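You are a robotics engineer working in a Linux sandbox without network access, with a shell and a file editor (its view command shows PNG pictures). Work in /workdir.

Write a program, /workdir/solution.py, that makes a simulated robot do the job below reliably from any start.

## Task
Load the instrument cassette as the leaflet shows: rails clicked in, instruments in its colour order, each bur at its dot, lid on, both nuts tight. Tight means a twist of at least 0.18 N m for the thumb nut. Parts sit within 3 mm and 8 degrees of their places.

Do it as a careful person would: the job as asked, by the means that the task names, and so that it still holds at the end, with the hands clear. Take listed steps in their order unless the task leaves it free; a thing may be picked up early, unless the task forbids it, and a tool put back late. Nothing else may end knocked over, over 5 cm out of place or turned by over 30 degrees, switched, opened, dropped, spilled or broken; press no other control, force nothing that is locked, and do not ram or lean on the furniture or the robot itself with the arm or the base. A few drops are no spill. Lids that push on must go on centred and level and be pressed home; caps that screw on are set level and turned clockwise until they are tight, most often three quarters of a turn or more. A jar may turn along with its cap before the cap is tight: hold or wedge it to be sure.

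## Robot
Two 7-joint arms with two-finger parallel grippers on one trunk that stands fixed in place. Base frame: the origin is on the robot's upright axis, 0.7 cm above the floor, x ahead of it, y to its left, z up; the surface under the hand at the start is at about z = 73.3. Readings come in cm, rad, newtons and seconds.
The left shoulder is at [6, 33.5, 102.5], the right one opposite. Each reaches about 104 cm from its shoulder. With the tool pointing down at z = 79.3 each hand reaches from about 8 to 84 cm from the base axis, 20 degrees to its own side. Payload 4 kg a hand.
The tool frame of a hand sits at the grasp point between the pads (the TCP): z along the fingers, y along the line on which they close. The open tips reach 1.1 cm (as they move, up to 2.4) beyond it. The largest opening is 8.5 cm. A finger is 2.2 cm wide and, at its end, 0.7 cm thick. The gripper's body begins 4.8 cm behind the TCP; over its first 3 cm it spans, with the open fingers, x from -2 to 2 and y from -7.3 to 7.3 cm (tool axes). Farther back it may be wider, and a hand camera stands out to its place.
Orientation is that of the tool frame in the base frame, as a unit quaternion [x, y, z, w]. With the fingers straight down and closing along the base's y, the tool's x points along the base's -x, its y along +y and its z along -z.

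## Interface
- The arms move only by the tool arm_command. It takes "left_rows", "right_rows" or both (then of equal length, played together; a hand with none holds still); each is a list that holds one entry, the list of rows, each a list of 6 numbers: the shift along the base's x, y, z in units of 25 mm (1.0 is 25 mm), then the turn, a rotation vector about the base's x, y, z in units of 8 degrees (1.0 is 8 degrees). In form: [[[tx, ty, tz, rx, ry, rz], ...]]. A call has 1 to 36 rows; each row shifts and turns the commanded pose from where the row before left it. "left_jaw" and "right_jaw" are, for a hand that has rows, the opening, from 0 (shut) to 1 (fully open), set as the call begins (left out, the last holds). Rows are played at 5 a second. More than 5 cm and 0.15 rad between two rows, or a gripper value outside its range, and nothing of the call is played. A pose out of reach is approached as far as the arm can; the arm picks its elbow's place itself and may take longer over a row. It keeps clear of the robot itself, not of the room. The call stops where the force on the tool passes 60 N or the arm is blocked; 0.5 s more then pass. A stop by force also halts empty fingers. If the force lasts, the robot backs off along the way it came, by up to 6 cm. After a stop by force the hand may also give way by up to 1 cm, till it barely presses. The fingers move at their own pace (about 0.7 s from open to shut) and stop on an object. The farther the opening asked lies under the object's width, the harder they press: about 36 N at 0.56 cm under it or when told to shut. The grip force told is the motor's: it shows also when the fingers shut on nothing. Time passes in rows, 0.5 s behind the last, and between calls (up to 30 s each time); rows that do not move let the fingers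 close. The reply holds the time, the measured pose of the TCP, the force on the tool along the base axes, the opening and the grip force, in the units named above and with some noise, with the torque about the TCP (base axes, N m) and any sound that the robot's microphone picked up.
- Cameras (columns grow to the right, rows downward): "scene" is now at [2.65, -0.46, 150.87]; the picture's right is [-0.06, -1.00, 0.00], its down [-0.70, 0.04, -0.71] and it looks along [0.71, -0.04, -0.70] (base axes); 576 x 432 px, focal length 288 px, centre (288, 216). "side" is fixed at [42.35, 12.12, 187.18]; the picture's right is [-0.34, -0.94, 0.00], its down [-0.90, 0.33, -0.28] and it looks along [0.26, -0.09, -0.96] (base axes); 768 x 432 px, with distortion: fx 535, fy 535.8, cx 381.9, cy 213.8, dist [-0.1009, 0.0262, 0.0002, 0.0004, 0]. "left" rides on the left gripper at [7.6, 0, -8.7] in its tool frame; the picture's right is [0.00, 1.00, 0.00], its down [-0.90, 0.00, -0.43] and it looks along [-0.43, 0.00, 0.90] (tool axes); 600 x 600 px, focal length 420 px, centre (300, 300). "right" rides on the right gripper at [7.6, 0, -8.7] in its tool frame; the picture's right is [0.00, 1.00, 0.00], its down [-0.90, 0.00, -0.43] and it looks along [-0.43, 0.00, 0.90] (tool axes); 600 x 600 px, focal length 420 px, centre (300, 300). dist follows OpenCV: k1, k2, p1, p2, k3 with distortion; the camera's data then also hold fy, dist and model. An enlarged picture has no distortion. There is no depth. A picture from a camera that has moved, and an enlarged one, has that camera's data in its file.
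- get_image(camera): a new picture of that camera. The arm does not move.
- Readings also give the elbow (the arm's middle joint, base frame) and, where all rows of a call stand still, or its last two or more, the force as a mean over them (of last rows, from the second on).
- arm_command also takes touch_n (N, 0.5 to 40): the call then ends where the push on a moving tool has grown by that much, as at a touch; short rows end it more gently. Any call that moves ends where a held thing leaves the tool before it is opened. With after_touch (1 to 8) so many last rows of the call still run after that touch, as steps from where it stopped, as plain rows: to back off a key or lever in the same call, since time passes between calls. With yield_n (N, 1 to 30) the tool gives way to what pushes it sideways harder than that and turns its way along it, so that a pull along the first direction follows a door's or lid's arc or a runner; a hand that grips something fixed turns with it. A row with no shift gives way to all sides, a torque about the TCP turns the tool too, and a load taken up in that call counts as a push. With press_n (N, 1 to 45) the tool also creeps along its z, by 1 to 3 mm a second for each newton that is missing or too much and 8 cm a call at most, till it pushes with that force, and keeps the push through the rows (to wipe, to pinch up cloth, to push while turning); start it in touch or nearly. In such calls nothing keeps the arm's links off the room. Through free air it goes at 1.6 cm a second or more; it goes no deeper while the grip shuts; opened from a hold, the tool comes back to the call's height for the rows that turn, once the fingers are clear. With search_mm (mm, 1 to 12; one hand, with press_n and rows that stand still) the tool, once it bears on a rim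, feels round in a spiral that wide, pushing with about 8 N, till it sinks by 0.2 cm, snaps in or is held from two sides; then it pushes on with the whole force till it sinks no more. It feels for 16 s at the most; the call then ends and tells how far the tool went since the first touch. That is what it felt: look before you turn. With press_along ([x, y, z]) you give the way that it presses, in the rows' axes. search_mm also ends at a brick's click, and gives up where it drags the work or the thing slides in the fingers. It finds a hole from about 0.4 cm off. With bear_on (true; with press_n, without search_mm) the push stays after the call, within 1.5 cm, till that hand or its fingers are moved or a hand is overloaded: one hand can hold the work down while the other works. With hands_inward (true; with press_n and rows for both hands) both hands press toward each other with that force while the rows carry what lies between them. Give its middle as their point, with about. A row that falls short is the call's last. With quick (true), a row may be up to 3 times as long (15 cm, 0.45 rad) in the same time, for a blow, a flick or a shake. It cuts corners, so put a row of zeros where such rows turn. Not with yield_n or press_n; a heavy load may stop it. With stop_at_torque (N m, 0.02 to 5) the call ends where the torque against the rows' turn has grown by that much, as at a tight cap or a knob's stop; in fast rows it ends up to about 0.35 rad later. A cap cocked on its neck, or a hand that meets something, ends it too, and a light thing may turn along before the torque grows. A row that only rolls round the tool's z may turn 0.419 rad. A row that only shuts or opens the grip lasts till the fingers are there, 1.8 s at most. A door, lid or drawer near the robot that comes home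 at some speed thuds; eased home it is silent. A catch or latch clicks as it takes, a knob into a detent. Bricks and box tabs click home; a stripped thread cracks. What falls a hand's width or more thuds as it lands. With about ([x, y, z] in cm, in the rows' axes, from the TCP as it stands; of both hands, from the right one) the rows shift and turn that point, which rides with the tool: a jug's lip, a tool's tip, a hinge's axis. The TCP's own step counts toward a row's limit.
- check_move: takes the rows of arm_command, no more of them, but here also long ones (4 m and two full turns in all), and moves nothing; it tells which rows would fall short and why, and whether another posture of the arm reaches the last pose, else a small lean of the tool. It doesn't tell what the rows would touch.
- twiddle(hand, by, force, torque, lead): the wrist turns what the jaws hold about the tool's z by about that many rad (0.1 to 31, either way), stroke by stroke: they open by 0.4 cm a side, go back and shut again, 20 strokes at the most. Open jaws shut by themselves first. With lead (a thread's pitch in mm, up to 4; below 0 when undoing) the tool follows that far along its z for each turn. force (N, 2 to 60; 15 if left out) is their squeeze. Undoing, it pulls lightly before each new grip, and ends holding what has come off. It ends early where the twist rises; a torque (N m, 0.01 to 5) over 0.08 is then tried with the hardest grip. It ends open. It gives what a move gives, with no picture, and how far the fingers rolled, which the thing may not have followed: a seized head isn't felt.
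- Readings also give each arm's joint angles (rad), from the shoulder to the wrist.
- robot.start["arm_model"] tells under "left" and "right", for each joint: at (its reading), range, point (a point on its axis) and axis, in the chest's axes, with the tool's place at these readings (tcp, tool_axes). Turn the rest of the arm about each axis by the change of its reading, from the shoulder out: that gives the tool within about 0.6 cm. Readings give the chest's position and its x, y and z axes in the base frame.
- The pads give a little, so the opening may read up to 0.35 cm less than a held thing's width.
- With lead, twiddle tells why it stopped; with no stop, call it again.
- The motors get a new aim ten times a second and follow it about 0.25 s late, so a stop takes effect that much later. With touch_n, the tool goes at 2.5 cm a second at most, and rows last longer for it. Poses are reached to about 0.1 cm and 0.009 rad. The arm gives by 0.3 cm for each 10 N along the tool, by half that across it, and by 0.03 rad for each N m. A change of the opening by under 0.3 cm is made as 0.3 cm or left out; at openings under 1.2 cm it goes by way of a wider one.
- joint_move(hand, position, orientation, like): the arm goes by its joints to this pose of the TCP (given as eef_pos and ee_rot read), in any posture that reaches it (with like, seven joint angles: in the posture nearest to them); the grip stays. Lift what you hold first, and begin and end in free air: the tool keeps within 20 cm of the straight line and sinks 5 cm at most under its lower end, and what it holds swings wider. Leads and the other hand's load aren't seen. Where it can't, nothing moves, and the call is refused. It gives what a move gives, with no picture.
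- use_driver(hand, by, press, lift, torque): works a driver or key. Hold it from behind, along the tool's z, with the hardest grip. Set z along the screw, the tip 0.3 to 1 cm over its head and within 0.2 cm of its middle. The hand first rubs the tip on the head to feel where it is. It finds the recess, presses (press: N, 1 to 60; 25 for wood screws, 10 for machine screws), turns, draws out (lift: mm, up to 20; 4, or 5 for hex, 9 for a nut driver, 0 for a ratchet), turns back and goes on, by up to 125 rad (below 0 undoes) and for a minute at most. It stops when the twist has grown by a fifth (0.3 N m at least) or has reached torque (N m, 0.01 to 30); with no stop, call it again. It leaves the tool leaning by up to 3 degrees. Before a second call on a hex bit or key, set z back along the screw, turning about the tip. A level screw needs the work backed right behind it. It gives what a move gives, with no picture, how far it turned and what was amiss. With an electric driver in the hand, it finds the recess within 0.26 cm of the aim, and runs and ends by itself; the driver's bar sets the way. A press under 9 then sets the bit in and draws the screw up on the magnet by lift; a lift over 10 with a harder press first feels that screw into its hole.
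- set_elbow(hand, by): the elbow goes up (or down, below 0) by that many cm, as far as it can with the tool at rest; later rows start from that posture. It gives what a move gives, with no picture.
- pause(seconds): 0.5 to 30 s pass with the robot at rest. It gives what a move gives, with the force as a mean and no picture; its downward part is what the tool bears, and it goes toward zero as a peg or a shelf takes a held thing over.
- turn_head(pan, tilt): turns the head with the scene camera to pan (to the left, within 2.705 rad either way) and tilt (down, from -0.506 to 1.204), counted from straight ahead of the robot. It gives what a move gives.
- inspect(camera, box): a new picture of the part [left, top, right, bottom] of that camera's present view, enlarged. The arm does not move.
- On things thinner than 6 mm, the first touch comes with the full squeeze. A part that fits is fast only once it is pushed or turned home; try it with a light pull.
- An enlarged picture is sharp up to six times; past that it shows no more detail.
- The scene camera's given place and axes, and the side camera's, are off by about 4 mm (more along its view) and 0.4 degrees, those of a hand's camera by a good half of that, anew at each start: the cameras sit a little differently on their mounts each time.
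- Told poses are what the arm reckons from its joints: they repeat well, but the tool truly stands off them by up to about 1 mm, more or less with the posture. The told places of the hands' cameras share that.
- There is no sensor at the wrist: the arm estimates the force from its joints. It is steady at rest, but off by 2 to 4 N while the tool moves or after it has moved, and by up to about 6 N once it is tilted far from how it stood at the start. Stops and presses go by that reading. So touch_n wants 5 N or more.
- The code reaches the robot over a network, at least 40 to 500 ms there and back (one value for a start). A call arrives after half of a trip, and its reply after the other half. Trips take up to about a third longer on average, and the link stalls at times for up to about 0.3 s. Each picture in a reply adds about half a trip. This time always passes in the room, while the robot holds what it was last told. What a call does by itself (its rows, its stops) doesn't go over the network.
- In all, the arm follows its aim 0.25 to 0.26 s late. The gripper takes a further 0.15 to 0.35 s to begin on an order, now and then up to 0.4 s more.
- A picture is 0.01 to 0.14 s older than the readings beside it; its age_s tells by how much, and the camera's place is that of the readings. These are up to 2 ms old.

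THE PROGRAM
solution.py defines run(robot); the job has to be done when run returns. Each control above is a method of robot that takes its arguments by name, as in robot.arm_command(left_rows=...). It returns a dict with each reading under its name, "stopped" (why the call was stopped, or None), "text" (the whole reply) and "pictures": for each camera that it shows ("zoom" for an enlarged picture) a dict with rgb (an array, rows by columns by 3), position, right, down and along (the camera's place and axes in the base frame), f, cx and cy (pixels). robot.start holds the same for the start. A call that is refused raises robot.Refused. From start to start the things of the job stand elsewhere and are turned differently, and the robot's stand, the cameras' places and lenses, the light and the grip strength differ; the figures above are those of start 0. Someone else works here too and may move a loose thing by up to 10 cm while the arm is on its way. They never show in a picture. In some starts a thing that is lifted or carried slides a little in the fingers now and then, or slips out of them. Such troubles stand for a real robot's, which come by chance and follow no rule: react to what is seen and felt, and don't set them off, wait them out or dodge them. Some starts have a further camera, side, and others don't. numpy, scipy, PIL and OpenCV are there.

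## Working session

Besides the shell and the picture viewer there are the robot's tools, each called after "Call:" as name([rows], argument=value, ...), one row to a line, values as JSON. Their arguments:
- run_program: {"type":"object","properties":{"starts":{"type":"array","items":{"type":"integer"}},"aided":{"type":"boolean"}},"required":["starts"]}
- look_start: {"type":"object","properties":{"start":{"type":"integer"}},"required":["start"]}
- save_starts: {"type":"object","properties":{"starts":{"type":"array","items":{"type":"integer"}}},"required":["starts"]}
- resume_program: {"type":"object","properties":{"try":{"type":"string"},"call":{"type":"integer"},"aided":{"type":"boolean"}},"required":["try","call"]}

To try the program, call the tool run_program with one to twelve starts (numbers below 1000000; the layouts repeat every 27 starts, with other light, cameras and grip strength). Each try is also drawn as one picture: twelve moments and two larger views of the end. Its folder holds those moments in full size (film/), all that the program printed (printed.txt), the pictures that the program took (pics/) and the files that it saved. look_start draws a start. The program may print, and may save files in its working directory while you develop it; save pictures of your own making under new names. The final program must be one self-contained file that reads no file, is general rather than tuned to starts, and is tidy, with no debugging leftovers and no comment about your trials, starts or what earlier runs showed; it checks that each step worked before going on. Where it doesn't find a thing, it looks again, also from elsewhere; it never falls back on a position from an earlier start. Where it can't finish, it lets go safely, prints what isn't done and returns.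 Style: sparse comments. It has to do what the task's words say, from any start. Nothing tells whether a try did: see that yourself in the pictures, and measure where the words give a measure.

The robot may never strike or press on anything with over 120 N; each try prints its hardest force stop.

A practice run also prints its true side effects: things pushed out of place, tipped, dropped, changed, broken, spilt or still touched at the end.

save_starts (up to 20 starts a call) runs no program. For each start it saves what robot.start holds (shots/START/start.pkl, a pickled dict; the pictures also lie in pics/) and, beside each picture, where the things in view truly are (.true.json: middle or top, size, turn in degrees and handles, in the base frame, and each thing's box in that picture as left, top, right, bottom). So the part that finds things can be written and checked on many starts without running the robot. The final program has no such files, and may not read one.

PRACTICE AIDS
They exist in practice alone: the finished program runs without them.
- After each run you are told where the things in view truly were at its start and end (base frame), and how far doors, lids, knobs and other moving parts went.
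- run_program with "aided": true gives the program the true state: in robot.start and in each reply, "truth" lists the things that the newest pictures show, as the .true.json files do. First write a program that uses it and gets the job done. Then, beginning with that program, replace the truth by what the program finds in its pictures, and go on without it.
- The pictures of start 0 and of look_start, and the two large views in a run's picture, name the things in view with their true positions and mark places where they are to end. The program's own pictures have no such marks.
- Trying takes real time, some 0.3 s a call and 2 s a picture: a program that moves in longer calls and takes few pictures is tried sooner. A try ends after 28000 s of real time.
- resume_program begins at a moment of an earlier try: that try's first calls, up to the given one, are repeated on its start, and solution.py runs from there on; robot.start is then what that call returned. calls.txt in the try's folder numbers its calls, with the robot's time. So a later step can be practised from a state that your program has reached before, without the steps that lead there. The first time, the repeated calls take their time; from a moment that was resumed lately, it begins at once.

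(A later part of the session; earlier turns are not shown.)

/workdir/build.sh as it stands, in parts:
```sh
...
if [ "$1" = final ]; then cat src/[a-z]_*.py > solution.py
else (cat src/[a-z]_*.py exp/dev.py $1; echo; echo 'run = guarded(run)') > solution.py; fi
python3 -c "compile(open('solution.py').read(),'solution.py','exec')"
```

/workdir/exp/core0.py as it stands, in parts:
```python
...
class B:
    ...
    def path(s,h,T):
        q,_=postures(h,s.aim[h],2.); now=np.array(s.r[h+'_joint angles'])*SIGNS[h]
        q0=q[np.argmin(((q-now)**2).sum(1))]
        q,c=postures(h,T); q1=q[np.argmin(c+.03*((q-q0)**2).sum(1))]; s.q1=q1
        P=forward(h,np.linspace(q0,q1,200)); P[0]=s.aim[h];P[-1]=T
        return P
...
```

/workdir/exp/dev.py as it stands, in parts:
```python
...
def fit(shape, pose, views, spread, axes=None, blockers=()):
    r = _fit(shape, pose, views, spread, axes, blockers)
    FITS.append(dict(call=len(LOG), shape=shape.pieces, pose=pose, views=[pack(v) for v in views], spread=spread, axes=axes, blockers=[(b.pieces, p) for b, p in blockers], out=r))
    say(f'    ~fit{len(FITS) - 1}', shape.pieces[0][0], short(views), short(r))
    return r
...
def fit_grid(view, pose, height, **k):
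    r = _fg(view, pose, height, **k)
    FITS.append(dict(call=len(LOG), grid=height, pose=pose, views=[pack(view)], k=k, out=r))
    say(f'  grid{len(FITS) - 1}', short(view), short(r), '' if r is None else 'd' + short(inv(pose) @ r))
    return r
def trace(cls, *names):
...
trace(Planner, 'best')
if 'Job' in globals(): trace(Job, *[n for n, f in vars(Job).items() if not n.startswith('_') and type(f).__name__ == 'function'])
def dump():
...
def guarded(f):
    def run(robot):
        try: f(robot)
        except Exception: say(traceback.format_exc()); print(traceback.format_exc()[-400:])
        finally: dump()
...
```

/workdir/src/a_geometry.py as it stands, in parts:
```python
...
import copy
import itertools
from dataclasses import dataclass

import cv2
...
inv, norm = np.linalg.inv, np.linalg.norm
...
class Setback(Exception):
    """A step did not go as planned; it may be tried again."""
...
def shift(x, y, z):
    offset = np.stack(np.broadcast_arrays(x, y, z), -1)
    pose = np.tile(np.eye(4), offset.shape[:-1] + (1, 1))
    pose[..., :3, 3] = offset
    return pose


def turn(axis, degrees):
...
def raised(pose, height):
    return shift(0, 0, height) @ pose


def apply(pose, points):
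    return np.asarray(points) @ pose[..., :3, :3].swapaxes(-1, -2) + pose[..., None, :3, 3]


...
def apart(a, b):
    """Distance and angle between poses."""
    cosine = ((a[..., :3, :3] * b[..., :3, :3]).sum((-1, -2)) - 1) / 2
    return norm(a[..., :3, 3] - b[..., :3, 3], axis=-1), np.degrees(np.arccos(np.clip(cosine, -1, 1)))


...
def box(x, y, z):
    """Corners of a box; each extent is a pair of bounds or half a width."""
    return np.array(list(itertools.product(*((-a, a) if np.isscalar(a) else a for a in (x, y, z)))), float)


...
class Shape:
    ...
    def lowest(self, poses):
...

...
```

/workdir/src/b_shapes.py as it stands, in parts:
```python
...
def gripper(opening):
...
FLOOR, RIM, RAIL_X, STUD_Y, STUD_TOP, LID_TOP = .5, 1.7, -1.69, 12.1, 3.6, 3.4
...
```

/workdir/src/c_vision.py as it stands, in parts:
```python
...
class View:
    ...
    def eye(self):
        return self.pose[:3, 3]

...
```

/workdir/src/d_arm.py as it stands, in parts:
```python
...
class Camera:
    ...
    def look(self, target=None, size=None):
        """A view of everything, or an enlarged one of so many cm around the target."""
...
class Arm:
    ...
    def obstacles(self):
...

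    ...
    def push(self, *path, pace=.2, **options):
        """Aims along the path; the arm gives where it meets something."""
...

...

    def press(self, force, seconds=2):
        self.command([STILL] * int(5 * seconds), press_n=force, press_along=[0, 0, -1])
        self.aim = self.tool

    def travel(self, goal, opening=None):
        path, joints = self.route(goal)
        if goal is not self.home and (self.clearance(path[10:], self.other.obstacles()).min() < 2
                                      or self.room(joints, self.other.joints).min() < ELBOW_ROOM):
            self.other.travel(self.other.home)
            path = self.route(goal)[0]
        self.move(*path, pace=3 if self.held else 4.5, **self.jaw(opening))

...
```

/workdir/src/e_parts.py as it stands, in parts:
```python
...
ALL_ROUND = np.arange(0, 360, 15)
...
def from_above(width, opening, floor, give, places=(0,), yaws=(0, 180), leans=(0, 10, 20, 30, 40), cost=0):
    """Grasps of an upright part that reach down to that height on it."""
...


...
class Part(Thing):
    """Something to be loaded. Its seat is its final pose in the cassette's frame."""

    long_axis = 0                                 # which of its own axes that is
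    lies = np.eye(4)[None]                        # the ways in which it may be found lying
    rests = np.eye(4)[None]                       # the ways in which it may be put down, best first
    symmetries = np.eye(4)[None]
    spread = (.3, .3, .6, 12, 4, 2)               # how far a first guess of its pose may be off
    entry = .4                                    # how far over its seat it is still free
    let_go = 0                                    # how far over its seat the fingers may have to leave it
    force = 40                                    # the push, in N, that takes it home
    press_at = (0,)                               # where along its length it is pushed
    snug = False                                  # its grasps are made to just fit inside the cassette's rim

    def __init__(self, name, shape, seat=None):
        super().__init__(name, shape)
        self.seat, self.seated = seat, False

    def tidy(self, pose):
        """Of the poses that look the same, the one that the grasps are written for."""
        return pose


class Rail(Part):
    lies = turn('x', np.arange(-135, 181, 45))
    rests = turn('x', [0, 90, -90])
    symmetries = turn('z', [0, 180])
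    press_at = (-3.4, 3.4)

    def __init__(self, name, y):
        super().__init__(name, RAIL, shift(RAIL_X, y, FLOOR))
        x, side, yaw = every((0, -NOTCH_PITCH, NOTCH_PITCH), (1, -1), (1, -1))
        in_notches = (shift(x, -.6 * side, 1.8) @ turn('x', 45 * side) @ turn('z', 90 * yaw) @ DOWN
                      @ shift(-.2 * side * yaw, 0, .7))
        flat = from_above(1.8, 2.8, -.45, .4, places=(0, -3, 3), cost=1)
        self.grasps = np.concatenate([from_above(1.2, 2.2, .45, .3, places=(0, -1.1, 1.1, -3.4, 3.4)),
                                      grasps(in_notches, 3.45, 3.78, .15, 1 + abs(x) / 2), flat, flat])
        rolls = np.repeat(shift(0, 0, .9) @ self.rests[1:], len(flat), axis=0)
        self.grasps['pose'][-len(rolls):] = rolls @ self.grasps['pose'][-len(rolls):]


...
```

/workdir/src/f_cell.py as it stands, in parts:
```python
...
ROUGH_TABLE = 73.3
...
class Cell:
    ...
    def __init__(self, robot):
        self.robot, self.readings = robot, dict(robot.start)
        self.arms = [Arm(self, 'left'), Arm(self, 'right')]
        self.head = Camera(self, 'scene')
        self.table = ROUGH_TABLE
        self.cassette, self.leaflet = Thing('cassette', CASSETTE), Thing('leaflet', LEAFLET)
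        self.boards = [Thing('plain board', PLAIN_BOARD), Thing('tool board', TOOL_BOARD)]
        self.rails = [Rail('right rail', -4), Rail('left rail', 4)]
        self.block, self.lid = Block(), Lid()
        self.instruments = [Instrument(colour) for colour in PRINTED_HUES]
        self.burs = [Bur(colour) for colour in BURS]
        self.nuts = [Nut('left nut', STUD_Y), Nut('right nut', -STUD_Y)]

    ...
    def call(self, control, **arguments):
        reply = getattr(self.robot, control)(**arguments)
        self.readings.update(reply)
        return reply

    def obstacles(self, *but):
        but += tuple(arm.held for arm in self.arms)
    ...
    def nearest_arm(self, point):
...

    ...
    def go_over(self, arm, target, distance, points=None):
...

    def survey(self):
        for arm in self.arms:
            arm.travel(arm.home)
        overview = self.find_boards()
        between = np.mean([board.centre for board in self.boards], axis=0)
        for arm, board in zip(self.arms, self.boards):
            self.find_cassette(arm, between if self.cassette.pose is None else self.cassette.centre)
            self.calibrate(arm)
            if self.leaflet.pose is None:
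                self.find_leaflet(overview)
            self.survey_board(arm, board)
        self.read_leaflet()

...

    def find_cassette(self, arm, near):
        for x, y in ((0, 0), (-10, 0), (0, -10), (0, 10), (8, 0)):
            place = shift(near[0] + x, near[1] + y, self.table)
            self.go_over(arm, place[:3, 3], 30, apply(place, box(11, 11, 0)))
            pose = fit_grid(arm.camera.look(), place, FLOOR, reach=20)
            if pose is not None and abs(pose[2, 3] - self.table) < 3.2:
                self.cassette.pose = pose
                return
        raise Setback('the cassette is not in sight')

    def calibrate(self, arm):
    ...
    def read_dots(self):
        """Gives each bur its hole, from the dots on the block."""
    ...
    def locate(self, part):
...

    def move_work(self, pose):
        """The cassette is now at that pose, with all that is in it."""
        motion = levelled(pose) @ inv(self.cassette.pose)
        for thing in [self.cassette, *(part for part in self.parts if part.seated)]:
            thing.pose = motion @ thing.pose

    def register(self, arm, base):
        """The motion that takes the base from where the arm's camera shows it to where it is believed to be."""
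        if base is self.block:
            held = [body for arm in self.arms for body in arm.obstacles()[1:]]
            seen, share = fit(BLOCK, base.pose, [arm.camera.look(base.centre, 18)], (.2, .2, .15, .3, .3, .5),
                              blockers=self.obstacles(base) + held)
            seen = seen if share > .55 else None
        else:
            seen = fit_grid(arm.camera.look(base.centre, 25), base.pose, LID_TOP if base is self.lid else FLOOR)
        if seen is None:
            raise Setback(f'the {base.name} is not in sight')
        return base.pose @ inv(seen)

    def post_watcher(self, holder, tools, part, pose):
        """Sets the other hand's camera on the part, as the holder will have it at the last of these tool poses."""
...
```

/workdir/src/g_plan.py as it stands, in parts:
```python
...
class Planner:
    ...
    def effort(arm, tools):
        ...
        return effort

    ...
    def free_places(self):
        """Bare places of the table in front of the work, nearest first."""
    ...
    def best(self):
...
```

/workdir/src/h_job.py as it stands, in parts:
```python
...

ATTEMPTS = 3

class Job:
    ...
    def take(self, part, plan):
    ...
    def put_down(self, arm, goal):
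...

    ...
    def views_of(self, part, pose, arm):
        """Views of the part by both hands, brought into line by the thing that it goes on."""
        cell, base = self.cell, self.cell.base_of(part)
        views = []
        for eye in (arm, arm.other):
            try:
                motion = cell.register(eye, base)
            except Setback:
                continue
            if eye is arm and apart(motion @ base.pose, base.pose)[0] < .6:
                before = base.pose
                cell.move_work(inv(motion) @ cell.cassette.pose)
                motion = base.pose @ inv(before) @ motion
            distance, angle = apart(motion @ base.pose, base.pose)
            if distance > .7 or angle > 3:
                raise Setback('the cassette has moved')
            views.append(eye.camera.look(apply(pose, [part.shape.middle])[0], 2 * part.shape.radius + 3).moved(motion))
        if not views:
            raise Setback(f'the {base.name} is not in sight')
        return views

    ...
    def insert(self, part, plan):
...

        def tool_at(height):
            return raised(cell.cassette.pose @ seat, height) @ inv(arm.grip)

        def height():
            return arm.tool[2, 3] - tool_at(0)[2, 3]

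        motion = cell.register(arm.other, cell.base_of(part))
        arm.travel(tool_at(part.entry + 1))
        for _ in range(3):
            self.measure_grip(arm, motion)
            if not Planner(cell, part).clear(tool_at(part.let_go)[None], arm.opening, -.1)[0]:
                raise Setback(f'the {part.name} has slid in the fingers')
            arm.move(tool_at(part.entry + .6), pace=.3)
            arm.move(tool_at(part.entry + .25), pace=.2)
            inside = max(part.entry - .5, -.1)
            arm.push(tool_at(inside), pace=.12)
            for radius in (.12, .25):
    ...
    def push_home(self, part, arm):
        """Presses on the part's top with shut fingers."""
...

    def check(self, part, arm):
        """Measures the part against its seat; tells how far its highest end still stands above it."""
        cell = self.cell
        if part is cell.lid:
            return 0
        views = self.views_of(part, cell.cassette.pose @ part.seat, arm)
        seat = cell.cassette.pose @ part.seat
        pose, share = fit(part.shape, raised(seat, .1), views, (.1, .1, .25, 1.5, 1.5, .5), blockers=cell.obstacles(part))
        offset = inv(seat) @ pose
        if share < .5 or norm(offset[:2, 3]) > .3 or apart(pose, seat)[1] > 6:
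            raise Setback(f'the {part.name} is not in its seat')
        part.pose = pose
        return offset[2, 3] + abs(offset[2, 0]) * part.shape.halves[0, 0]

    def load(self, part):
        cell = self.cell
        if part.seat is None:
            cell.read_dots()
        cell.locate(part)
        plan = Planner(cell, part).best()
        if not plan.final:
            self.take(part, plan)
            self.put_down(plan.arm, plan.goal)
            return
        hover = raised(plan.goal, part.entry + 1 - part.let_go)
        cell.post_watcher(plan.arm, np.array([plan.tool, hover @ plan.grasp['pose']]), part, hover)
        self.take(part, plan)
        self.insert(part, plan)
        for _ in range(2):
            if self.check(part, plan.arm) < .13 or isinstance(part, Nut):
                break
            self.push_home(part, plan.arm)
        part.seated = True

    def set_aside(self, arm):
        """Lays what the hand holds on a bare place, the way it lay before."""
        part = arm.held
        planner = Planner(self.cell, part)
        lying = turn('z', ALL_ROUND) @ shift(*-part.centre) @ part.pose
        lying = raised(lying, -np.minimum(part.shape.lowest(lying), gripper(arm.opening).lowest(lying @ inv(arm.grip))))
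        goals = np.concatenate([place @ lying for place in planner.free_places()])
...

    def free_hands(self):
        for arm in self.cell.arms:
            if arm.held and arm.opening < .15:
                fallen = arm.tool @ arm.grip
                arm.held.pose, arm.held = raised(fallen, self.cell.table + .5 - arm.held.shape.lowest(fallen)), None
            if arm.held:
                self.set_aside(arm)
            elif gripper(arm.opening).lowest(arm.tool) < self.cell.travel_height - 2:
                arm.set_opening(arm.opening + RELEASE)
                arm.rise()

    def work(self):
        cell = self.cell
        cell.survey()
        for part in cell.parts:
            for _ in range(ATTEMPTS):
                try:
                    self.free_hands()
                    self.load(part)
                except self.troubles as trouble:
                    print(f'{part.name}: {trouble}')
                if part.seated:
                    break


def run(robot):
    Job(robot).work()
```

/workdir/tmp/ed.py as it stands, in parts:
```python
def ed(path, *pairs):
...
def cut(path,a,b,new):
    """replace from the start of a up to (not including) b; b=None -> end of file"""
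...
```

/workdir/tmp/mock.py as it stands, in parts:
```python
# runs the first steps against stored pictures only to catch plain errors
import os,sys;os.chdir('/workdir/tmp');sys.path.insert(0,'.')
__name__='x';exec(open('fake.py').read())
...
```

```bash
cd /workdir
cat > tmp/lg.sh <<'E'
#!/bin/sh
# tmp/lg.sh run from to [width] [lines]: compact log
grep -v '~fit' runs/$1/out.txt | awk -v a="#$2 " -v n=$2 -v m=$3 'match($0,/^ *#[0-9]+ /){k=substr($0,index($0,"#")+1)+0; if(k>=n)p=1; if(k>m)exit} p{print}' | sed 's/  */ /g; s/the force on the tool changed by as much.*/TOUCH/; s/; the commanded pose.*//; s/stopped in row/STOP/; s/ *$//' | grep -v 'views_of\|free_hands' | uniq | cut -c1-${4:-170} | head -${5:-70}
E
python3 - <<'E'
import sys; sys.path.insert(0,'/workdir/tmp')
from ed import *
cut('src/d_arm.py','    def press(self','    def travel(self','''    def press(self, force):
        """Pushes down till the force is reached, and eases off."""
        start = self.aim
        if not self.push(raised(start, -force / 9), pace=.25, touch_n=force):
            self.push(start, pace=.8)

''')
ed('src/f_cell.py',
'''        self.readings.update(reply)
''','''        self.readings.update(reply)
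        for sound in re.findall('snap|click|pop', str(reply.get('heard'))):
            self.clicked = sound != 'pop'
''',
'''        self.table = ROUGH_TABLE
''','''        self.table = ROUGH_TABLE
        self.clicked = False                      # the part in work was last heard to click in, not to pop out
''',
'''        if seen is None:
            raise Setback(f'the {base.name} is not in sight')
        return base.pose @ inv(seen)
''','''        if seen is not None and np.greater(apart(seen, base.pose), (.7, 3)).any():
            raise Setback('the cassette has moved')
        return None if seen is None else base.pose @ inv(seen)
''',
'''    def find_cassette(self, arm, near):
        for x, y in ((0, 0), (-10, 0), (0, -10), (0, 10), (8, 0)):
            place = shift(near[0] + x, near[1] + y, self.table)
            self.go_over(arm, place[:3, 3], 30, apply(place, box(11, 11, 0)))
            pose = fit_grid(arm.camera.look(), place, FLOOR, reach=20)
            if pose is not None and abs(pose[2, 3] - self.table) < 3.2:
                self.cassette.pose = pose
                return
''','''    def find_cassette(self, arm, near):
        for x, y in ((0, 0), (-10, 0), (0, -10), (0, 10), (8, 0)):
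            place = shift(x, y, 0) @ near
            self.go_over(arm, place[:3, 3], 30, apply(place, box(11, 11, 0)))
            view = arm.camera.look()
            for reach in (13, 20):
                pose = fit_grid(view, place, RIM + LID_TOP if self.lid.seated else FLOOR, reach=reach)
                if pose is not None and abs(pose[2, 3] - self.table) < 3:
                    return pose
''',
'''        between = np.mean([board.centre for board in self.boards], axis=0)
        for arm, board in zip(self.arms, self.boards):
            self.find_cassette(arm, between if self.cassette.pose is None else self.cassette.centre)
''','''        self.cassette.pose = shift(*np.mean([board.pose[:3, 3] for board in self.boards], axis=0))
        for arm, board in zip(self.arms, self.boards):
            self.cassette.pose = self.find_cassette(arm, self.cassette.pose)
''',
'''    def move_work(self''','''    def seat_of(self, part):
        """The part's final pose; of equal ones, the nearest."""
        seats = self.cassette.pose @ part.seat @ part.symmetries
        return seats[apart(seats, part.pose)[1].argmin()]

    def offset(self, part, pose):
        """How far from its seat that pose is: sideways, upward at its highest end, and in angle."""
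        error = inv(self.seat_of(part)) @ pose
        ends = apply(error, part.shape.points) - part.shape.points
        angle = np.degrees(np.arccos(min(1, error[2, 2]))) if isinstance(part, Round) else apart(error, np.eye(4))[1]
        return norm(apply(error, [part.shape.middle])[0, :2]), ends[:, 2].max(), angle

    def move_work(self''')
ed('src/a_geometry.py',"import itertools\n","import itertools\nimport re\n")
cut('src/h_job.py','''            try:
                motion = cell.register(eye, base)''','''            views.append(eye''','''            motion = cell.register(eye, base)
            if motion is None:
                continue
            if eye is arm:
                seen = inv(motion) @ base.pose
                cell.move_work(inv(motion) @ cell.cassette.pose)
                motion = base.pose @ inv(seen)
''')
ed('src/h_job.py','''        arm.travel(tool_at(part.entry + 1))
''','''        if motion is None and part is cell.lid:
            raise Setback('the cassette is not in sight')
        arm.travel(tool_at(part.entry + 1))
''')
cut('src/h_job.py','    def check(self','    def free_hands(self','''    def check(self, part, arm):
        """How far the part still stands above its seat, or None if it is not in it."""
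        cell = self.cell
        if part is cell.lid:
            return 0
        views = self.views_of(part, cell.seat_of(part), arm)
        pose, share = fit(part.shape, raised(cell.seat_of(part), .1), views, (.1, .1, .25, 1.5, 1.5, .5),
                          blockers=cell.obstacles(part))
        aside, above, angle = cell.offset(part, pose)
        if share < .5 or aside > .3 or angle > 7:
            return None
        part.pose = pose
        return above

    def secure(self, part, arm):
        """Pushes a part that is in its seat home, if it is not yet; tells whether it is."""
        for _ in range(3):
            above = self.check(part, arm)
            if self.cell.clicked or above is None:
                return self.cell.clicked
            if above < .2 and not part.clicks or isinstance(part, Nut):
                return True
            self.push_home(part, arm)
        return False

    def load(self, part):
        """Takes the part to its seat, or a stage nearer to it; tells whether it is there."""
        cell = self.cell
        if part.seat is None:
            cell.read_dots()
        cell.locate(part)
        if np.less(cell.offset(part, part.pose), (.6, part.entry + .3, 10)).all():
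            if self.secure(part, cell.nearest_arm(part.centre)):
                return True
        plan = Planner(cell, part).best()
        if not plan.final:
            self.take(part, plan)
            self.put_down(plan.arm, plan.goal)
            return False
        hover = raised(plan.goal, part.entry + 1 - part.let_go)
        cell.post_watcher(plan.arm, np.array([plan.tool, hover @ plan.grasp['pose']]), part, hover)
        self.take(part, plan)
        self.insert(part, plan)
        return self.secure(part, plan.arm)

    def set_aside(self, arm):
        """Lays what the hand holds on a bare place the way it lay before, or else back where it was."""
        part = arm.held
        lying = turn('z', ALL_ROUND) @ shift(*-part.centre) @ part.pose
        lying = raised(lying, -np.minimum(part.shape.lowest(lying), gripper(arm.opening).lowest(lying @ inv(arm.grip))))
        goals = np.concatenate([[part.pose], *(place @ lying for place in Planner(self.cell, part).free_places())])
        tools = goals @ inv(arm.grip)
        costs = Planner.effort(arm, tools) + np.dot((.02, .005), apart(tools, arm.aim))
        self.put_down(arm, goals[np.argmin(np.r_[20, costs[1:]])])

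''')
cut('src/h_job.py','    def work(self','def run(robot)','''    def work(self):
        cell = self.cell
        cell.survey()
        for part in cell.parts:
            cell.clicked, doubt = False, False
            for _ in range(ATTEMPTS):
                try:
                    if doubt:
                        self.free_hands()
                        cell.move_work(cell.find_cassette(cell.nearest_arm(cell.cassette.centre), cell.cassette.pose))
                    part.seated, doubt = self.load(part), False
                except self.troubles as trouble:
                    print(f'{part.name}: {trouble}'[:90])
                    doubt = True
                if part.seated:
                    part.pose = cell.seat_of(part)
                    break
            else:
                self.free_hands()
                if part not in cell.burs:
                    return


''')
ed('src/h_job.py','ATTEMPTS = 3','ATTEMPTS = 4')
ed('src/e_parts.py',
"""    press_at = (0,)  ""","""    clicks = False                                # whether it is then heard
    press_at = (0,)  """,
"    press_at = (-3.4, 3.4)\n","    clicks, press_at = True, (-3.4, 3.4)\n",
"shift(-.2 * side * yaw, 0, .7))","shift(-.4 * side * yaw, 0, .8))",
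"from_above(1.2, 2.2, .45, .3,","from_above(1.2, 2.2, .7, .2,")
ed('exp/dev.py',"if 'Job' in globals()","trace(Cell, 'offset')\nif 'Job' in globals()")
E
./build.sh && python3 - <<'E'
import pickle
L=pickle.load(open('/workdir/runs/010_start0/log.pkl','rb'));print(repr(L[40][4].get('heard')))
E
```

```text
'snap'
```

Call:
run_program(starts=[1,7,9], aided=true)

```text
start 1: the program ran to its end; ended at 1449 s after 821 calls; force stops 0; side effects: none; picture: runs/011_start1/film.png
truly, at the start (base frame, cm): instrument cassette middle [61.2, 10.3, 75.1], turned -78.0 degrees; tapered bur middle [72.5, -17.9, 74.6], turned -166.0 degrees; diamond bur middle [73.7, -35.1, 75.8], turned -92.0 degrees; ceramic bur middle [77.8, -27.8, 73.6], turned 33.0 degrees; coarse sanding bur middle [74.2, -22.5, 75.9], turned -92.0 degrees; fine sanding bur middle [74.5, -14.1, 75.8], turned -92.0 degrees; polishing bur middle [74.0, -26.7, 75.9], turned -92.0 degrees; bur block middle [62.3, -38.6, 74.7], turned 148.0 degrees; blunt probe middle [60.0, -20.6, 75.3], turned -92.0 degrees; small curette middle [68.0, -20.8, 75.3], turned -92.0 degrees; groove file middle [52.0, -20.3, 75.3], turned -92.0 degrees; edge lifter middle [64.0, -20.7, 75.3], turned -92.0 degrees; packing spatula middle [56.0, -20.4, 75.3], turned -92.0 degrees; cassette lid middle [70.8, 40.4, 76.6], turned -93.0 degrees; silicone rail middle [55.0, 44.6, 75.0], turned -3.0 degrees; silicone rail middle [59.8, 44.4, 75.0], turned -3.0 degrees
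truly, at the end (base frame, cm): instrument cassette middle [61.2, 10.4, 75.1], turned -78.0 degrees; tapered bur middle [72.5, -17.9, 74.6], turned -166.0 degrees; diamond bur middle [73.7, -35.1, 75.8], turned -92.0 degrees; ceramic bur middle [44.6, 0.3, 73.6], turned 11.0 degrees; coarse sanding bur middle [67.2, 10.5, 75.9], turned -9.0 degrees; fine sanding bur middle [74.5, -14.1, 75.8], turned -92.0 degrees; polishing bur middle [68.0, 6.5, 75.9], turned -44.0 degrees; bur block middle [67.0, 11.2, 74.5], turned -78.0 degrees; blunt probe middle [55.2, 9.1, 75.0], turned -78.0 degrees; small curette middle [57.4, 9.4, 75.0], turned -78.0 degrees; groove file middle [59.5, 10.0, 75.0], turned -78.0 degrees; edge lifter middle [61.8, 10.4, 75.0], turned -78.0 degrees; packing spatula middle [64.0, 11.0, 75.0], turned -78.0 degrees; cassette lid middle [70.8, 40.4, 76.6], turned -93.0 degrees; silicone rail middle [58.7, 13.9, 74.7], turned -78.0 degrees; silicone rail middle [60.4, 6.1, 74.7], turned -78.0 degrees
bur block: stopped in row 3 (right hand): the held thing left the tool; the commanded pose
grey bur: there is no way to grip the grey bur
grey bur: there is no way to grip the grey bur
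grey bur: there is no way to grip the grey bur
grey bur: there is no way to grip the grey bur
gold bur: the gold bur is not in sight
gold bur: the gold bur is not in sight
gold bur: the gold bur is not in sight
gold bur: the gold bur is not in sight
white bur: the white bur is no longer where it was
white bur: the white bur is no longer where it was
white bur: the white bur is no longer where it was
pink bur: the pink bur is not in sight
pink bur: the pink bur is not in sight
pink bur: the pink bur is not in sight
pink bur: the pink bur is not in sight
lid: the fingers met something on the way to the lid
lid: the fingers met something on the way to the lid
lid: the fingers met something on the way to the lid
lid: the fingers met something on the way to the lid

start 7: the program ran to its end; ended at 1689 s after 991 calls; force stops 0; side effects: none; picture: runs/011_start7/film.png
truly, at the start (base frame, cm): instrument cassette middle [64.0, 6.9, 76.3], turned -102.0 degrees; tapered bur middle [80.1, -21.8, 77.1], turned -93.0 degrees; diamond bur middle [79.0, -42.5, 75.0], turned -108.0 degrees; ceramic bur middle [79.3, -34.4, 77.1], turned -93.0 degrees; coarse sanding bur middle [75.9, -21.3, 76.0], turned -2.0 degrees; fine sanding bur middle [81.1, -13.0, 75.1], turned -105.0 degrees; polishing bur middle [79.6, -30.2, 77.1], turned -93.0 degrees; bur block middle [65.5, -39.8, 76.1], turned -14.0 degrees; blunt probe middle [65.7, -23.8, 76.5], turned -93.0 degrees; small curette middle [73.7, -24.2, 76.5], turned -93.0 degrees; groove file middle [57.7, -23.3, 76.5], turned -93.0 degrees; edge lifter middle [69.7, -24.0, 76.5], turned -93.0 degrees; packing spatula middle [61.7, -23.5, 76.5], turned -93.0 degrees; cassette lid middle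 [78.6, 39.2, 77.9], turned -93.0 degrees; silicone rail middle [55.7, 49.8, 75.1], turned 162.0 degrees; silicone rail middle [65.6, 47.3, 75.9], turned -167.0 degrees
truly, at the end (base frame, cm): instrument cassette middle [64.0, 6.8, 76.3], turned -102.0 degrees; tapered bur middle [70.7, 10.9, 77.1], turned -51.0 degrees; diamond bur middle [80.0, -42.7, 75.0], turned -106.0 degrees; ceramic bur middle [79.4, -34.4, 77.1], turned -93.0 degrees; coarse sanding bur middle [69.4, 4.7, 77.1], turned 80.0 degrees; fine sanding bur middle [69.0, 2.6, 77.1], turned 24.0 degrees; polishing bur middle [79.6, -30.2, 77.1], turned -93.0 degrees; bur block middle [69.6, 5.3, 75.8], turned -102.0 degrees; blunt probe middle [57.9, 8.0, 76.2], turned -101.0 degrees; small curette middle [60.2, 7.7, 76.2], turned -102.0 degrees; groove file middle [62.3, 7.1, 76.2], turned -102.0 degrees; edge lifter middle [64.5, 6.6, 76.2], turned -102.0 degrees; packing spatula middle [66.7, 6.2, 76.2], turned -102.0 degrees; cassette lid middle [78.7, 39.2, 77.9], turned -93.0 degrees; silicone rail middle [63.1, 11.1, 75.9], turned -102.0 degrees; silicone rail middle [61.5, 3.2, 75.9], turned -101.0 degrees
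left rail: the left arm does not reach there
left rail: the left arm does not reach there
gold bur: there is no way to grip the gold bur
gold bur: there is no way to grip the gold bur
gold bur: the fingers did not close on the gold bur
gold bur: there is no way to grip the gold bur
white bur: the white bur is not in sight
white bur: the white bur is not in sight
white bur: the white bur is not in sight
white bur: the white bur is not in sight
black bur: the black bur is not in sight
black bur: the black bur is not in sight
black bur: the black bur is not in sight
black bur: the black bur is not in sight
lid: the fingers met something on the way to the lid
lid: the fingers met something on the way to the lid
lid: the fingers met something on the way to the lid
lid: the fingers met something on the way to the lid

start 9: the program ran to its end; ended at 798 s after 495 calls; force stops 0; side effects: none; picture: runs/011_start9/film.png
truly, at the start (base frame, cm): instrument cassette middle [53.7, -4.6, 75.5], turned -92.0 degrees; tapered bur middle [69.1, -28.3, 75.0], turned 24.0 degrees; diamond bur middle [74.0, -50.0, 75.0], turned 180.0 degrees; ceramic bur middle [66.0, -44.5, 74.9], turned 42.0 degrees; coarse sanding bur middle [72.2, -34.2, 76.3], turned -92.0 degrees; fine sanding bur middle [69.8, -24.6, 75.1], turned -35.0 degrees; polishing bur middle [67.4, -33.8, 75.0], turned 17.0 degrees; bur block middle [57.5, -46.2, 75.3], turned -2.0 degrees; blunt probe middle [58.0, -32.4, 75.7], turned -92.0 degrees; small curette middle [66.0, -32.6, 75.7], turned -92.0 degrees; groove file middle [50.0, -32.2, 75.7], turned -92.0 degrees; edge lifter middle [62.0, -32.5, 75.7], turned -92.0 degrees; packing spatula middle [54.0, -32.3, 75.7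], turned -92.0 degrees; cassette lid middle [67.1, 25.3, 77.1], turned -94.0 degrees; silicone rail middle [48.6, 34.9, 75.0], turned -146.0 degrees; silicone rail middle [56.2, 29.5, 75.4], turned -4.0 degrees
truly, at the end (base frame, cm): instrument cassette middle [53.7, -4.6, 75.5], turned -93.0 degrees; tapered bur middle [69.1, -28.3, 75.0], turned 24.0 degrees; diamond bur middle [74.0, -50.0, 75.0], turned 180.0 degrees; ceramic bur middle [59.5, -3.8, 76.3], turned 144.0 degrees; coarse sanding bur middle [59.5, -5.8, 76.3], turned 42.0 degrees; fine sanding bur middle [69.8, -24.6, 75.1], turned -35.0 degrees; polishing bur middle [59.3, -10.1, 76.3], turned 87.0 degrees; bur block middle [59.5, -5.2, 75.0], turned -92.0 degrees; blunt probe middle [47.5, -4.3, 75.4], turned -93.0 degrees; small curette middle [49.8, -4.5, 75.4], turned -93.0 degrees; groove file middle [52.0, -4.6, 75.4], turned -93.0 degrees; edge lifter middle [54.3, -4.7, 75.4], turned -93.0 degrees; packing spatula middle [56.5, -4.8, 75.4], turned -93.0 degrees; cassette lid middle [67.1, 25.3, 77.1], turned -94.0 degrees; silicone rail middle [52.2, -0.5, 75.1], turned 87.0 degrees; silicone rail middle [51.8, -8.5, 75.1], turned -93.0 degrees
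grey bur: there is no way to grip the grey bur
grey bur: there is no way to grip the grey bur
grey bur: there is no way to grip the grey bur
grey bur: there is no way to grip the grey bur
gold bur: the fingers met something on the way to the gold bur
gold bur: the fingers met something on the way to the gold bur
gold bur: the fingers met something on the way to the gold bur
gold bur: the fingers met something on the way to the gold bur
pink bur: there is no way to grip the pink bur
pink bur: there is no way to grip the pink bur
pink bur: there is no way to grip the pink bur
pink bur: there is no way to grip the pink bur
lid: the right arm does not reach there
lid: the right arm does not reach there
lid: the right arm does not reach there
lid: the right arm does not reach there
```

```bash
cd /workdir && ls && wc -l src/* && cat build.sh
```

```text
build.sh
exp
pics
runs
shots
solution.py
src
start0
tmp
  132 src/a_geometry.py
   83 src/b_shapes.py
  280 src/c_vision.py
  220 src/d_arm.py
  153 src/e_parts.py
  343 src/f_cell.py
  117 src/g_plan.py
  232 src/h_job.py
 1560 total
#!/bin/sh
# ./build.sh            -> dev build of the real run();  ./build.sh exp/x.py -> dev build with experiment's run();  ./build.sh final
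cd /workdir
if [ "$1" = final ]; then cat src/[a-z]_*.py > solution.py
else (cat src/[a-z]_*.py exp/dev.py $1; echo; echo 'run = guarded(run)') > solution.py; fi
python3 -c "compile(open('solution.py').read(),'solution.py','exec')"
```

```bash
cd /workdir && cat src/a_geometry.py src/b_shapes.py
```

```text
"""Loads the instrument cassette as its leaflet shows.

Lengths are in cm, angles in degrees (joints in rad), poses are 4x4 matrices in the base frame.
"""
import copy
import itertools
import re
from dataclasses import dataclass

import cv2
import numpy as np
from scipy import ndimage
from scipy.optimize import least_squares, linear_sum_assignment
from scipy.spatial import cKDTree
from scipy.spatial.transform import Rotation, Slerp

inv, norm = np.linalg.inv, np.linalg.norm
UP = np.array([0, 0, 1.])


class Setback(Exception):
    """A step did not go as planned; it may be tried again."""


# ---------------------------------------------------------------- geometry

def shift(x, y, z):
    offset = np.stack(np.broadcast_arrays(x, y, z), -1)
    pose = np.tile(np.eye(4), offset.shape[:-1] + (1, 1))
    pose[..., :3, 3] = offset
    return pose


def turn(axis, degrees):
    angle = np.radians(degrees)
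    i, j = {'x': (1, 2), 'y': (2, 0), 'z': (0, 1)}[axis]
    pose = shift(0 * angle, 0, 0)
    pose[..., i, i] = pose[..., j, j] = np.cos(angle)
    pose[..., j, i], pose[..., i, j] = np.sin(angle), -np.sin(angle)
    return pose


def frame(rotation, place):
    pose = shift(*np.moveaxis(np.asarray(place), -1, 0))
    pose[..., :3, :3] = rotation.as_matrix()
    return pose


def nudge(step):
    """The pose for a shift and a rotation vector, six numbers in all."""
    return frame(Rotation.from_rotvec(step[3:], degrees=True), step[:3])


def raised(pose, height):
    return shift(0, 0, height) @ pose


def apply(pose, points):
    return np.asarray(points) @ pose[..., :3, :3].swapaxes(-1, -2) + pose[..., None, :3, 3]


def unit(vectors):
    return vectors / (norm(vectors, axis=-1, keepdims=True) + 1e-9)


def heading(vector):
    return np.degrees(np.arctan2(vector[1], vector[0]))


def levelled(pose):
    return shift(*pose[:3, 3]) @ turn('z', heading(pose[:3, 0]))


def apart(a, b):
    """Distance and angle between poses."""
    cosine = ((a[..., :3, :3] * b[..., :3, :3]).sum((-1, -2)) - 1) / 2
    return norm(a[..., :3, 3] - b[..., :3, 3], axis=-1), np.degrees(np.arccos(np.clip(cosine, -1, 1)))


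def every(*choices):
    return [grid.ravel() for grid in np.meshgrid(*choices, indexing='ij')]


DOWN = turn('x', 180)


def box(x, y, z):
    """Corners of a box; each extent is a pair of bounds or half a width."""
    return np.array(list(itertools.product(*((-a, a) if np.isscalar(a) else a for a in (x, y, z)))), float)


def lathe(*profile, sides=24):
    """Points of a body of revolution about z, from pairs of height and radius."""
    angles = np.arange(sides) * 2 * np.pi / sides
    return np.array([(r * np.cos(a), r * np.sin(a), z) for z, r in profile for a in angles])


class Shape:
    """A rigid body of convex pieces, each a colour and its corner points."""

    def __init__(self, *pieces):
        self.pieces = pieces
        self.points = np.vstack([points for _, points in pieces])
        low, high = (np.array([bound(points, 0) for _, points in pieces]) for bound in (np.min, np.max))
        self.centres, self.halves = (high + low) / 2, (high - low) / 2
        self.middle, self.radius = (high.max(0) + low.min(0)) / 2, norm(high.max(0) - low.min(0)) / 2

    def lowest(self, poses):
        return (poses[..., 2, :3] @ self.points.T).min(-1) + poses[..., 2, 3]

    def gap(self, poses, other, other_pose):
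        """Clearance from another shape at each pose, by separating axes of the pieces' boxes."""
        gaps = norm(apply(poses, [self.middle])[:, 0] - apply(other_pose, [other.middle]), axis=1)
        gaps -= self.radius + other.radius
        near = gaps < 5
        u, v = np.broadcast_arrays(poses[near, :3, :3].swapaxes(1, 2), other_pose[:3, :3].T)
        axes = unit(np.concatenate([u, v, np.cross(u[:, :, None], v[:, None]).reshape(-1, 9, 3) + 1e-6], 1))
        spans = []
        for shape, pose in ((self, poses[near]), (other, other_pose)):
            local = axes @ pose[..., :3, :3]
            spans.append(np.float32([local @ shape.centres.T + axes @ pose[..., :3, 3:], abs(local) @ shape.halves.T]))
        a, b = spans[0][..., None], spans[1][..., None, :]
        gaps[near] = (abs(a[0] - b[0]) - a[1] - b[1]).max(1).min((1, 2))
        return gaps

    def hides(self, pose, eyes, points):
        """Whether the pieces' boxes stand between the eyes and the points."""
        eyes, points = (apply(inv(pose), np.atleast_2d(a))[:, None] for a in (eyes, points))
        ray = points - eyes + 1e-9
        middle, half = (self.centres - eyes) / ray, self.halves / abs(ray)
        enter, leave = (middle - half).max(-1), (middle + half).min(-1)
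        return ((enter < leave) & (enter > .05) & (enter < .995)).any(-1)


# ---------------------------------------------------------------- the hand and the parts

FULL_OPENING = 8.5


def fingertip(opening):
    """How far the fingertips reach beyond the TCP."""
    return np.sqrt(5.75 ** 2 - (opening / 2 - .57) ** 2) - 3.35


def gripper(opening):
    half, tip = opening / 2, fingertip(opening)
    finger = [box(1.1, (half, half + .7), (tip - 3.8, tip)),
              box(.7, (half, half + 1.35), (tip - 3.8, tip - .9)),
              box(1.5, (half, half + 2.2), (tip - 5, tip - 3.3)),
              box(2, (half, half + 3.6), (tip - 6.5, tip - 4.1)),
              box(2, (0, max(half + 3.2, 6.2)), (-9.5, tip - 6))]
    body = [box(3.8, 3.8, (-20, -6.4)), box((3, 10), 1.4, (-11.5, -8.3)), box((-5.5, 0), 2, (-12.5, -8)),
            box((0, 8.5), 4.6, (-16.5, -13.4)), box(5, 5, (-36, -14))]
    return Shape(*(('black', piece) for piece in finger + [piece * (1, -1, 1) for piece in finger] + body))


def pads(opening):
    """The finger pads as the hand's camera sees them, with rounded tips."""
    arc, tip = np.linspace(0, np.pi / 2, 5), fingertip(opening)
    profile = [*zip(.68 + .4 * np.cos(arc), tip - .4 + .4 * np.sin(arc)), (1.08, tip - 3.75)]
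    pad = np.array([(side * x, opening / 2 + y, z) for x, z in profile for side in (1, -1) for y in (.02, .69)])
    return Shape(('any', pad), ('any', pad * (1, -1, 1)))


def bur(colour, *head):
    return Shape((colour, lathe(*head)), ('steel', lathe((0, .08), (.08, .15), (1.9, .15), sides=12)))


def instrument(colour):
    along_x = turn('y', 90)
    return Shape((colour, apply(along_x, lathe((-5.5, .35), (-4.8, .5), (4.8, .5), (5.5, .35)))),
                 (None, box(8.6, .35, .15)))


def tooth(x0, x1):
    return np.vstack([box((x0, x1), .6, (.65, 1.55)), box((x0 + .18, x1 - .18), .6, (1.55, 1.8))])


def prism(corners, z):
    return np.array([(x, y, height) for x, y in corners for height in z])


def walls(x, y, z, thick):
    return [(None, piece * (side, side, 1)) for side in (1, -1)
            for piece in (box((x - thick, x), y, z), box(x, (y - thick, y), z))]


NOTCH_PITCH, HOLE_PITCH, DOT_PITCH, DOT_COUNT = 2.25, 2.1, .8, np.array([18, 22])
FLOOR, RIM, RAIL_X, STUD_Y, STUD_TOP, LID_TOP = .5, 1.7, -1.69, 12.1, 3.6, 3.4

CASSETTE = Shape((None, box(8, 9.6, (0, .8))), *walls(8, 9.6, (0, RIM), .3),
                 *((None, box(1.2, (9.6 * side, 13.3 * side), (0, RIM))) for side in (1, -1)),
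                 *((None, box(.3, .3, (RIM, STUD_TOP)) + (0, STUD_Y * side, 0)) for side in (1, -1)))
LID = Shape(('teal', box(.7, 2.5, (LID_TOP, 5.1))), (None, box(8, 9.6, (0, LID_TOP))), (None, box(1.2, 13.3, (0, .3))))
RAIL = Shape(('teal', np.vstack([box(5.7, .6, (.15, .65)), box(5.55, .45, (0, .15))])),
             *(('teal', tooth(max(x - .6, -5.7), min(x + .6, 5.7))) for x in np.arange(-2.5, 3) * NOTCH_PITCH))
BLOCK_HOLES = 5.65 - HOLE_PITCH * np.arange(6)
BLOCK = Shape(('blue', prism([(6.7, 1.1), (6.7, -1.1), (-6.7, -1.1), (-6.7, .3), (-5.9, 1.1)], (0, 1.5))),
              *(('mark', lathe((1.5, .26)) + (x, .75, 0)) for x in BLOCK_HOLES))
NUT = Shape(('blue', lathe((2.8, 1.26), (4, 1.26))), ('any', lathe((0, .65), (2.8, .65))), ('mark', lathe((4, .35))))
LEAFLET = Shape(('any', box((0, .1), 21, (0, 29.8))))
PLAIN_BOARD = Shape(('wood', box(13.4, 13.3, (0, .8))))
TOOL_BOARD = Shape(('wood', box(13.15, 13.1, (0, .8))), ('wood', box((10.05, 12.25), 12.5, (.8, 2))),
                   *((None, box((-12.65, 6.55), (y - .45, y + .45), (.8, 1.5))) for y in (-.6, 7.4)),
                   *((None, box(.3, .45, (1.5, 2.5)) + (x + side - 3.05, y, 0))
                     for x, side, y in zip(*every(range(-8, 9, 4), (-.8, .8), (-.6, 7.4)))))
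RACK_HOLES = shift(11.15, np.arange(-10.5, 11, 4.2), .8)
BURS = {
    'grey': bur('grey', (1.92, .3), (2.12, .5), (2.9, .46), (3.42, .26), (3.52, .1)),
    'gold': bur('gold', (1.85, .25), (2.05, .5), (3.3, .5), (3.55, .35)),
    'white': bur('white', (1.85, .22), (2.3, .42), (2.95, .52), (3.3, .46), (3.5, .2)),
    'brown': bur('brown', (1.87, .45), (2.05, .65), (3.1, .65), (3.45, .45), (3.6, .15)),
    'pink': bur('pink', (1.87, .4), (1.98, .55), (3.1, .55), (3.42, .4), (3.52, .15)),
    'black': bur('black', (1.9, .35), (2, .51), (2.8, .51), (3.33, .32), (3.57, .1)),
}
```

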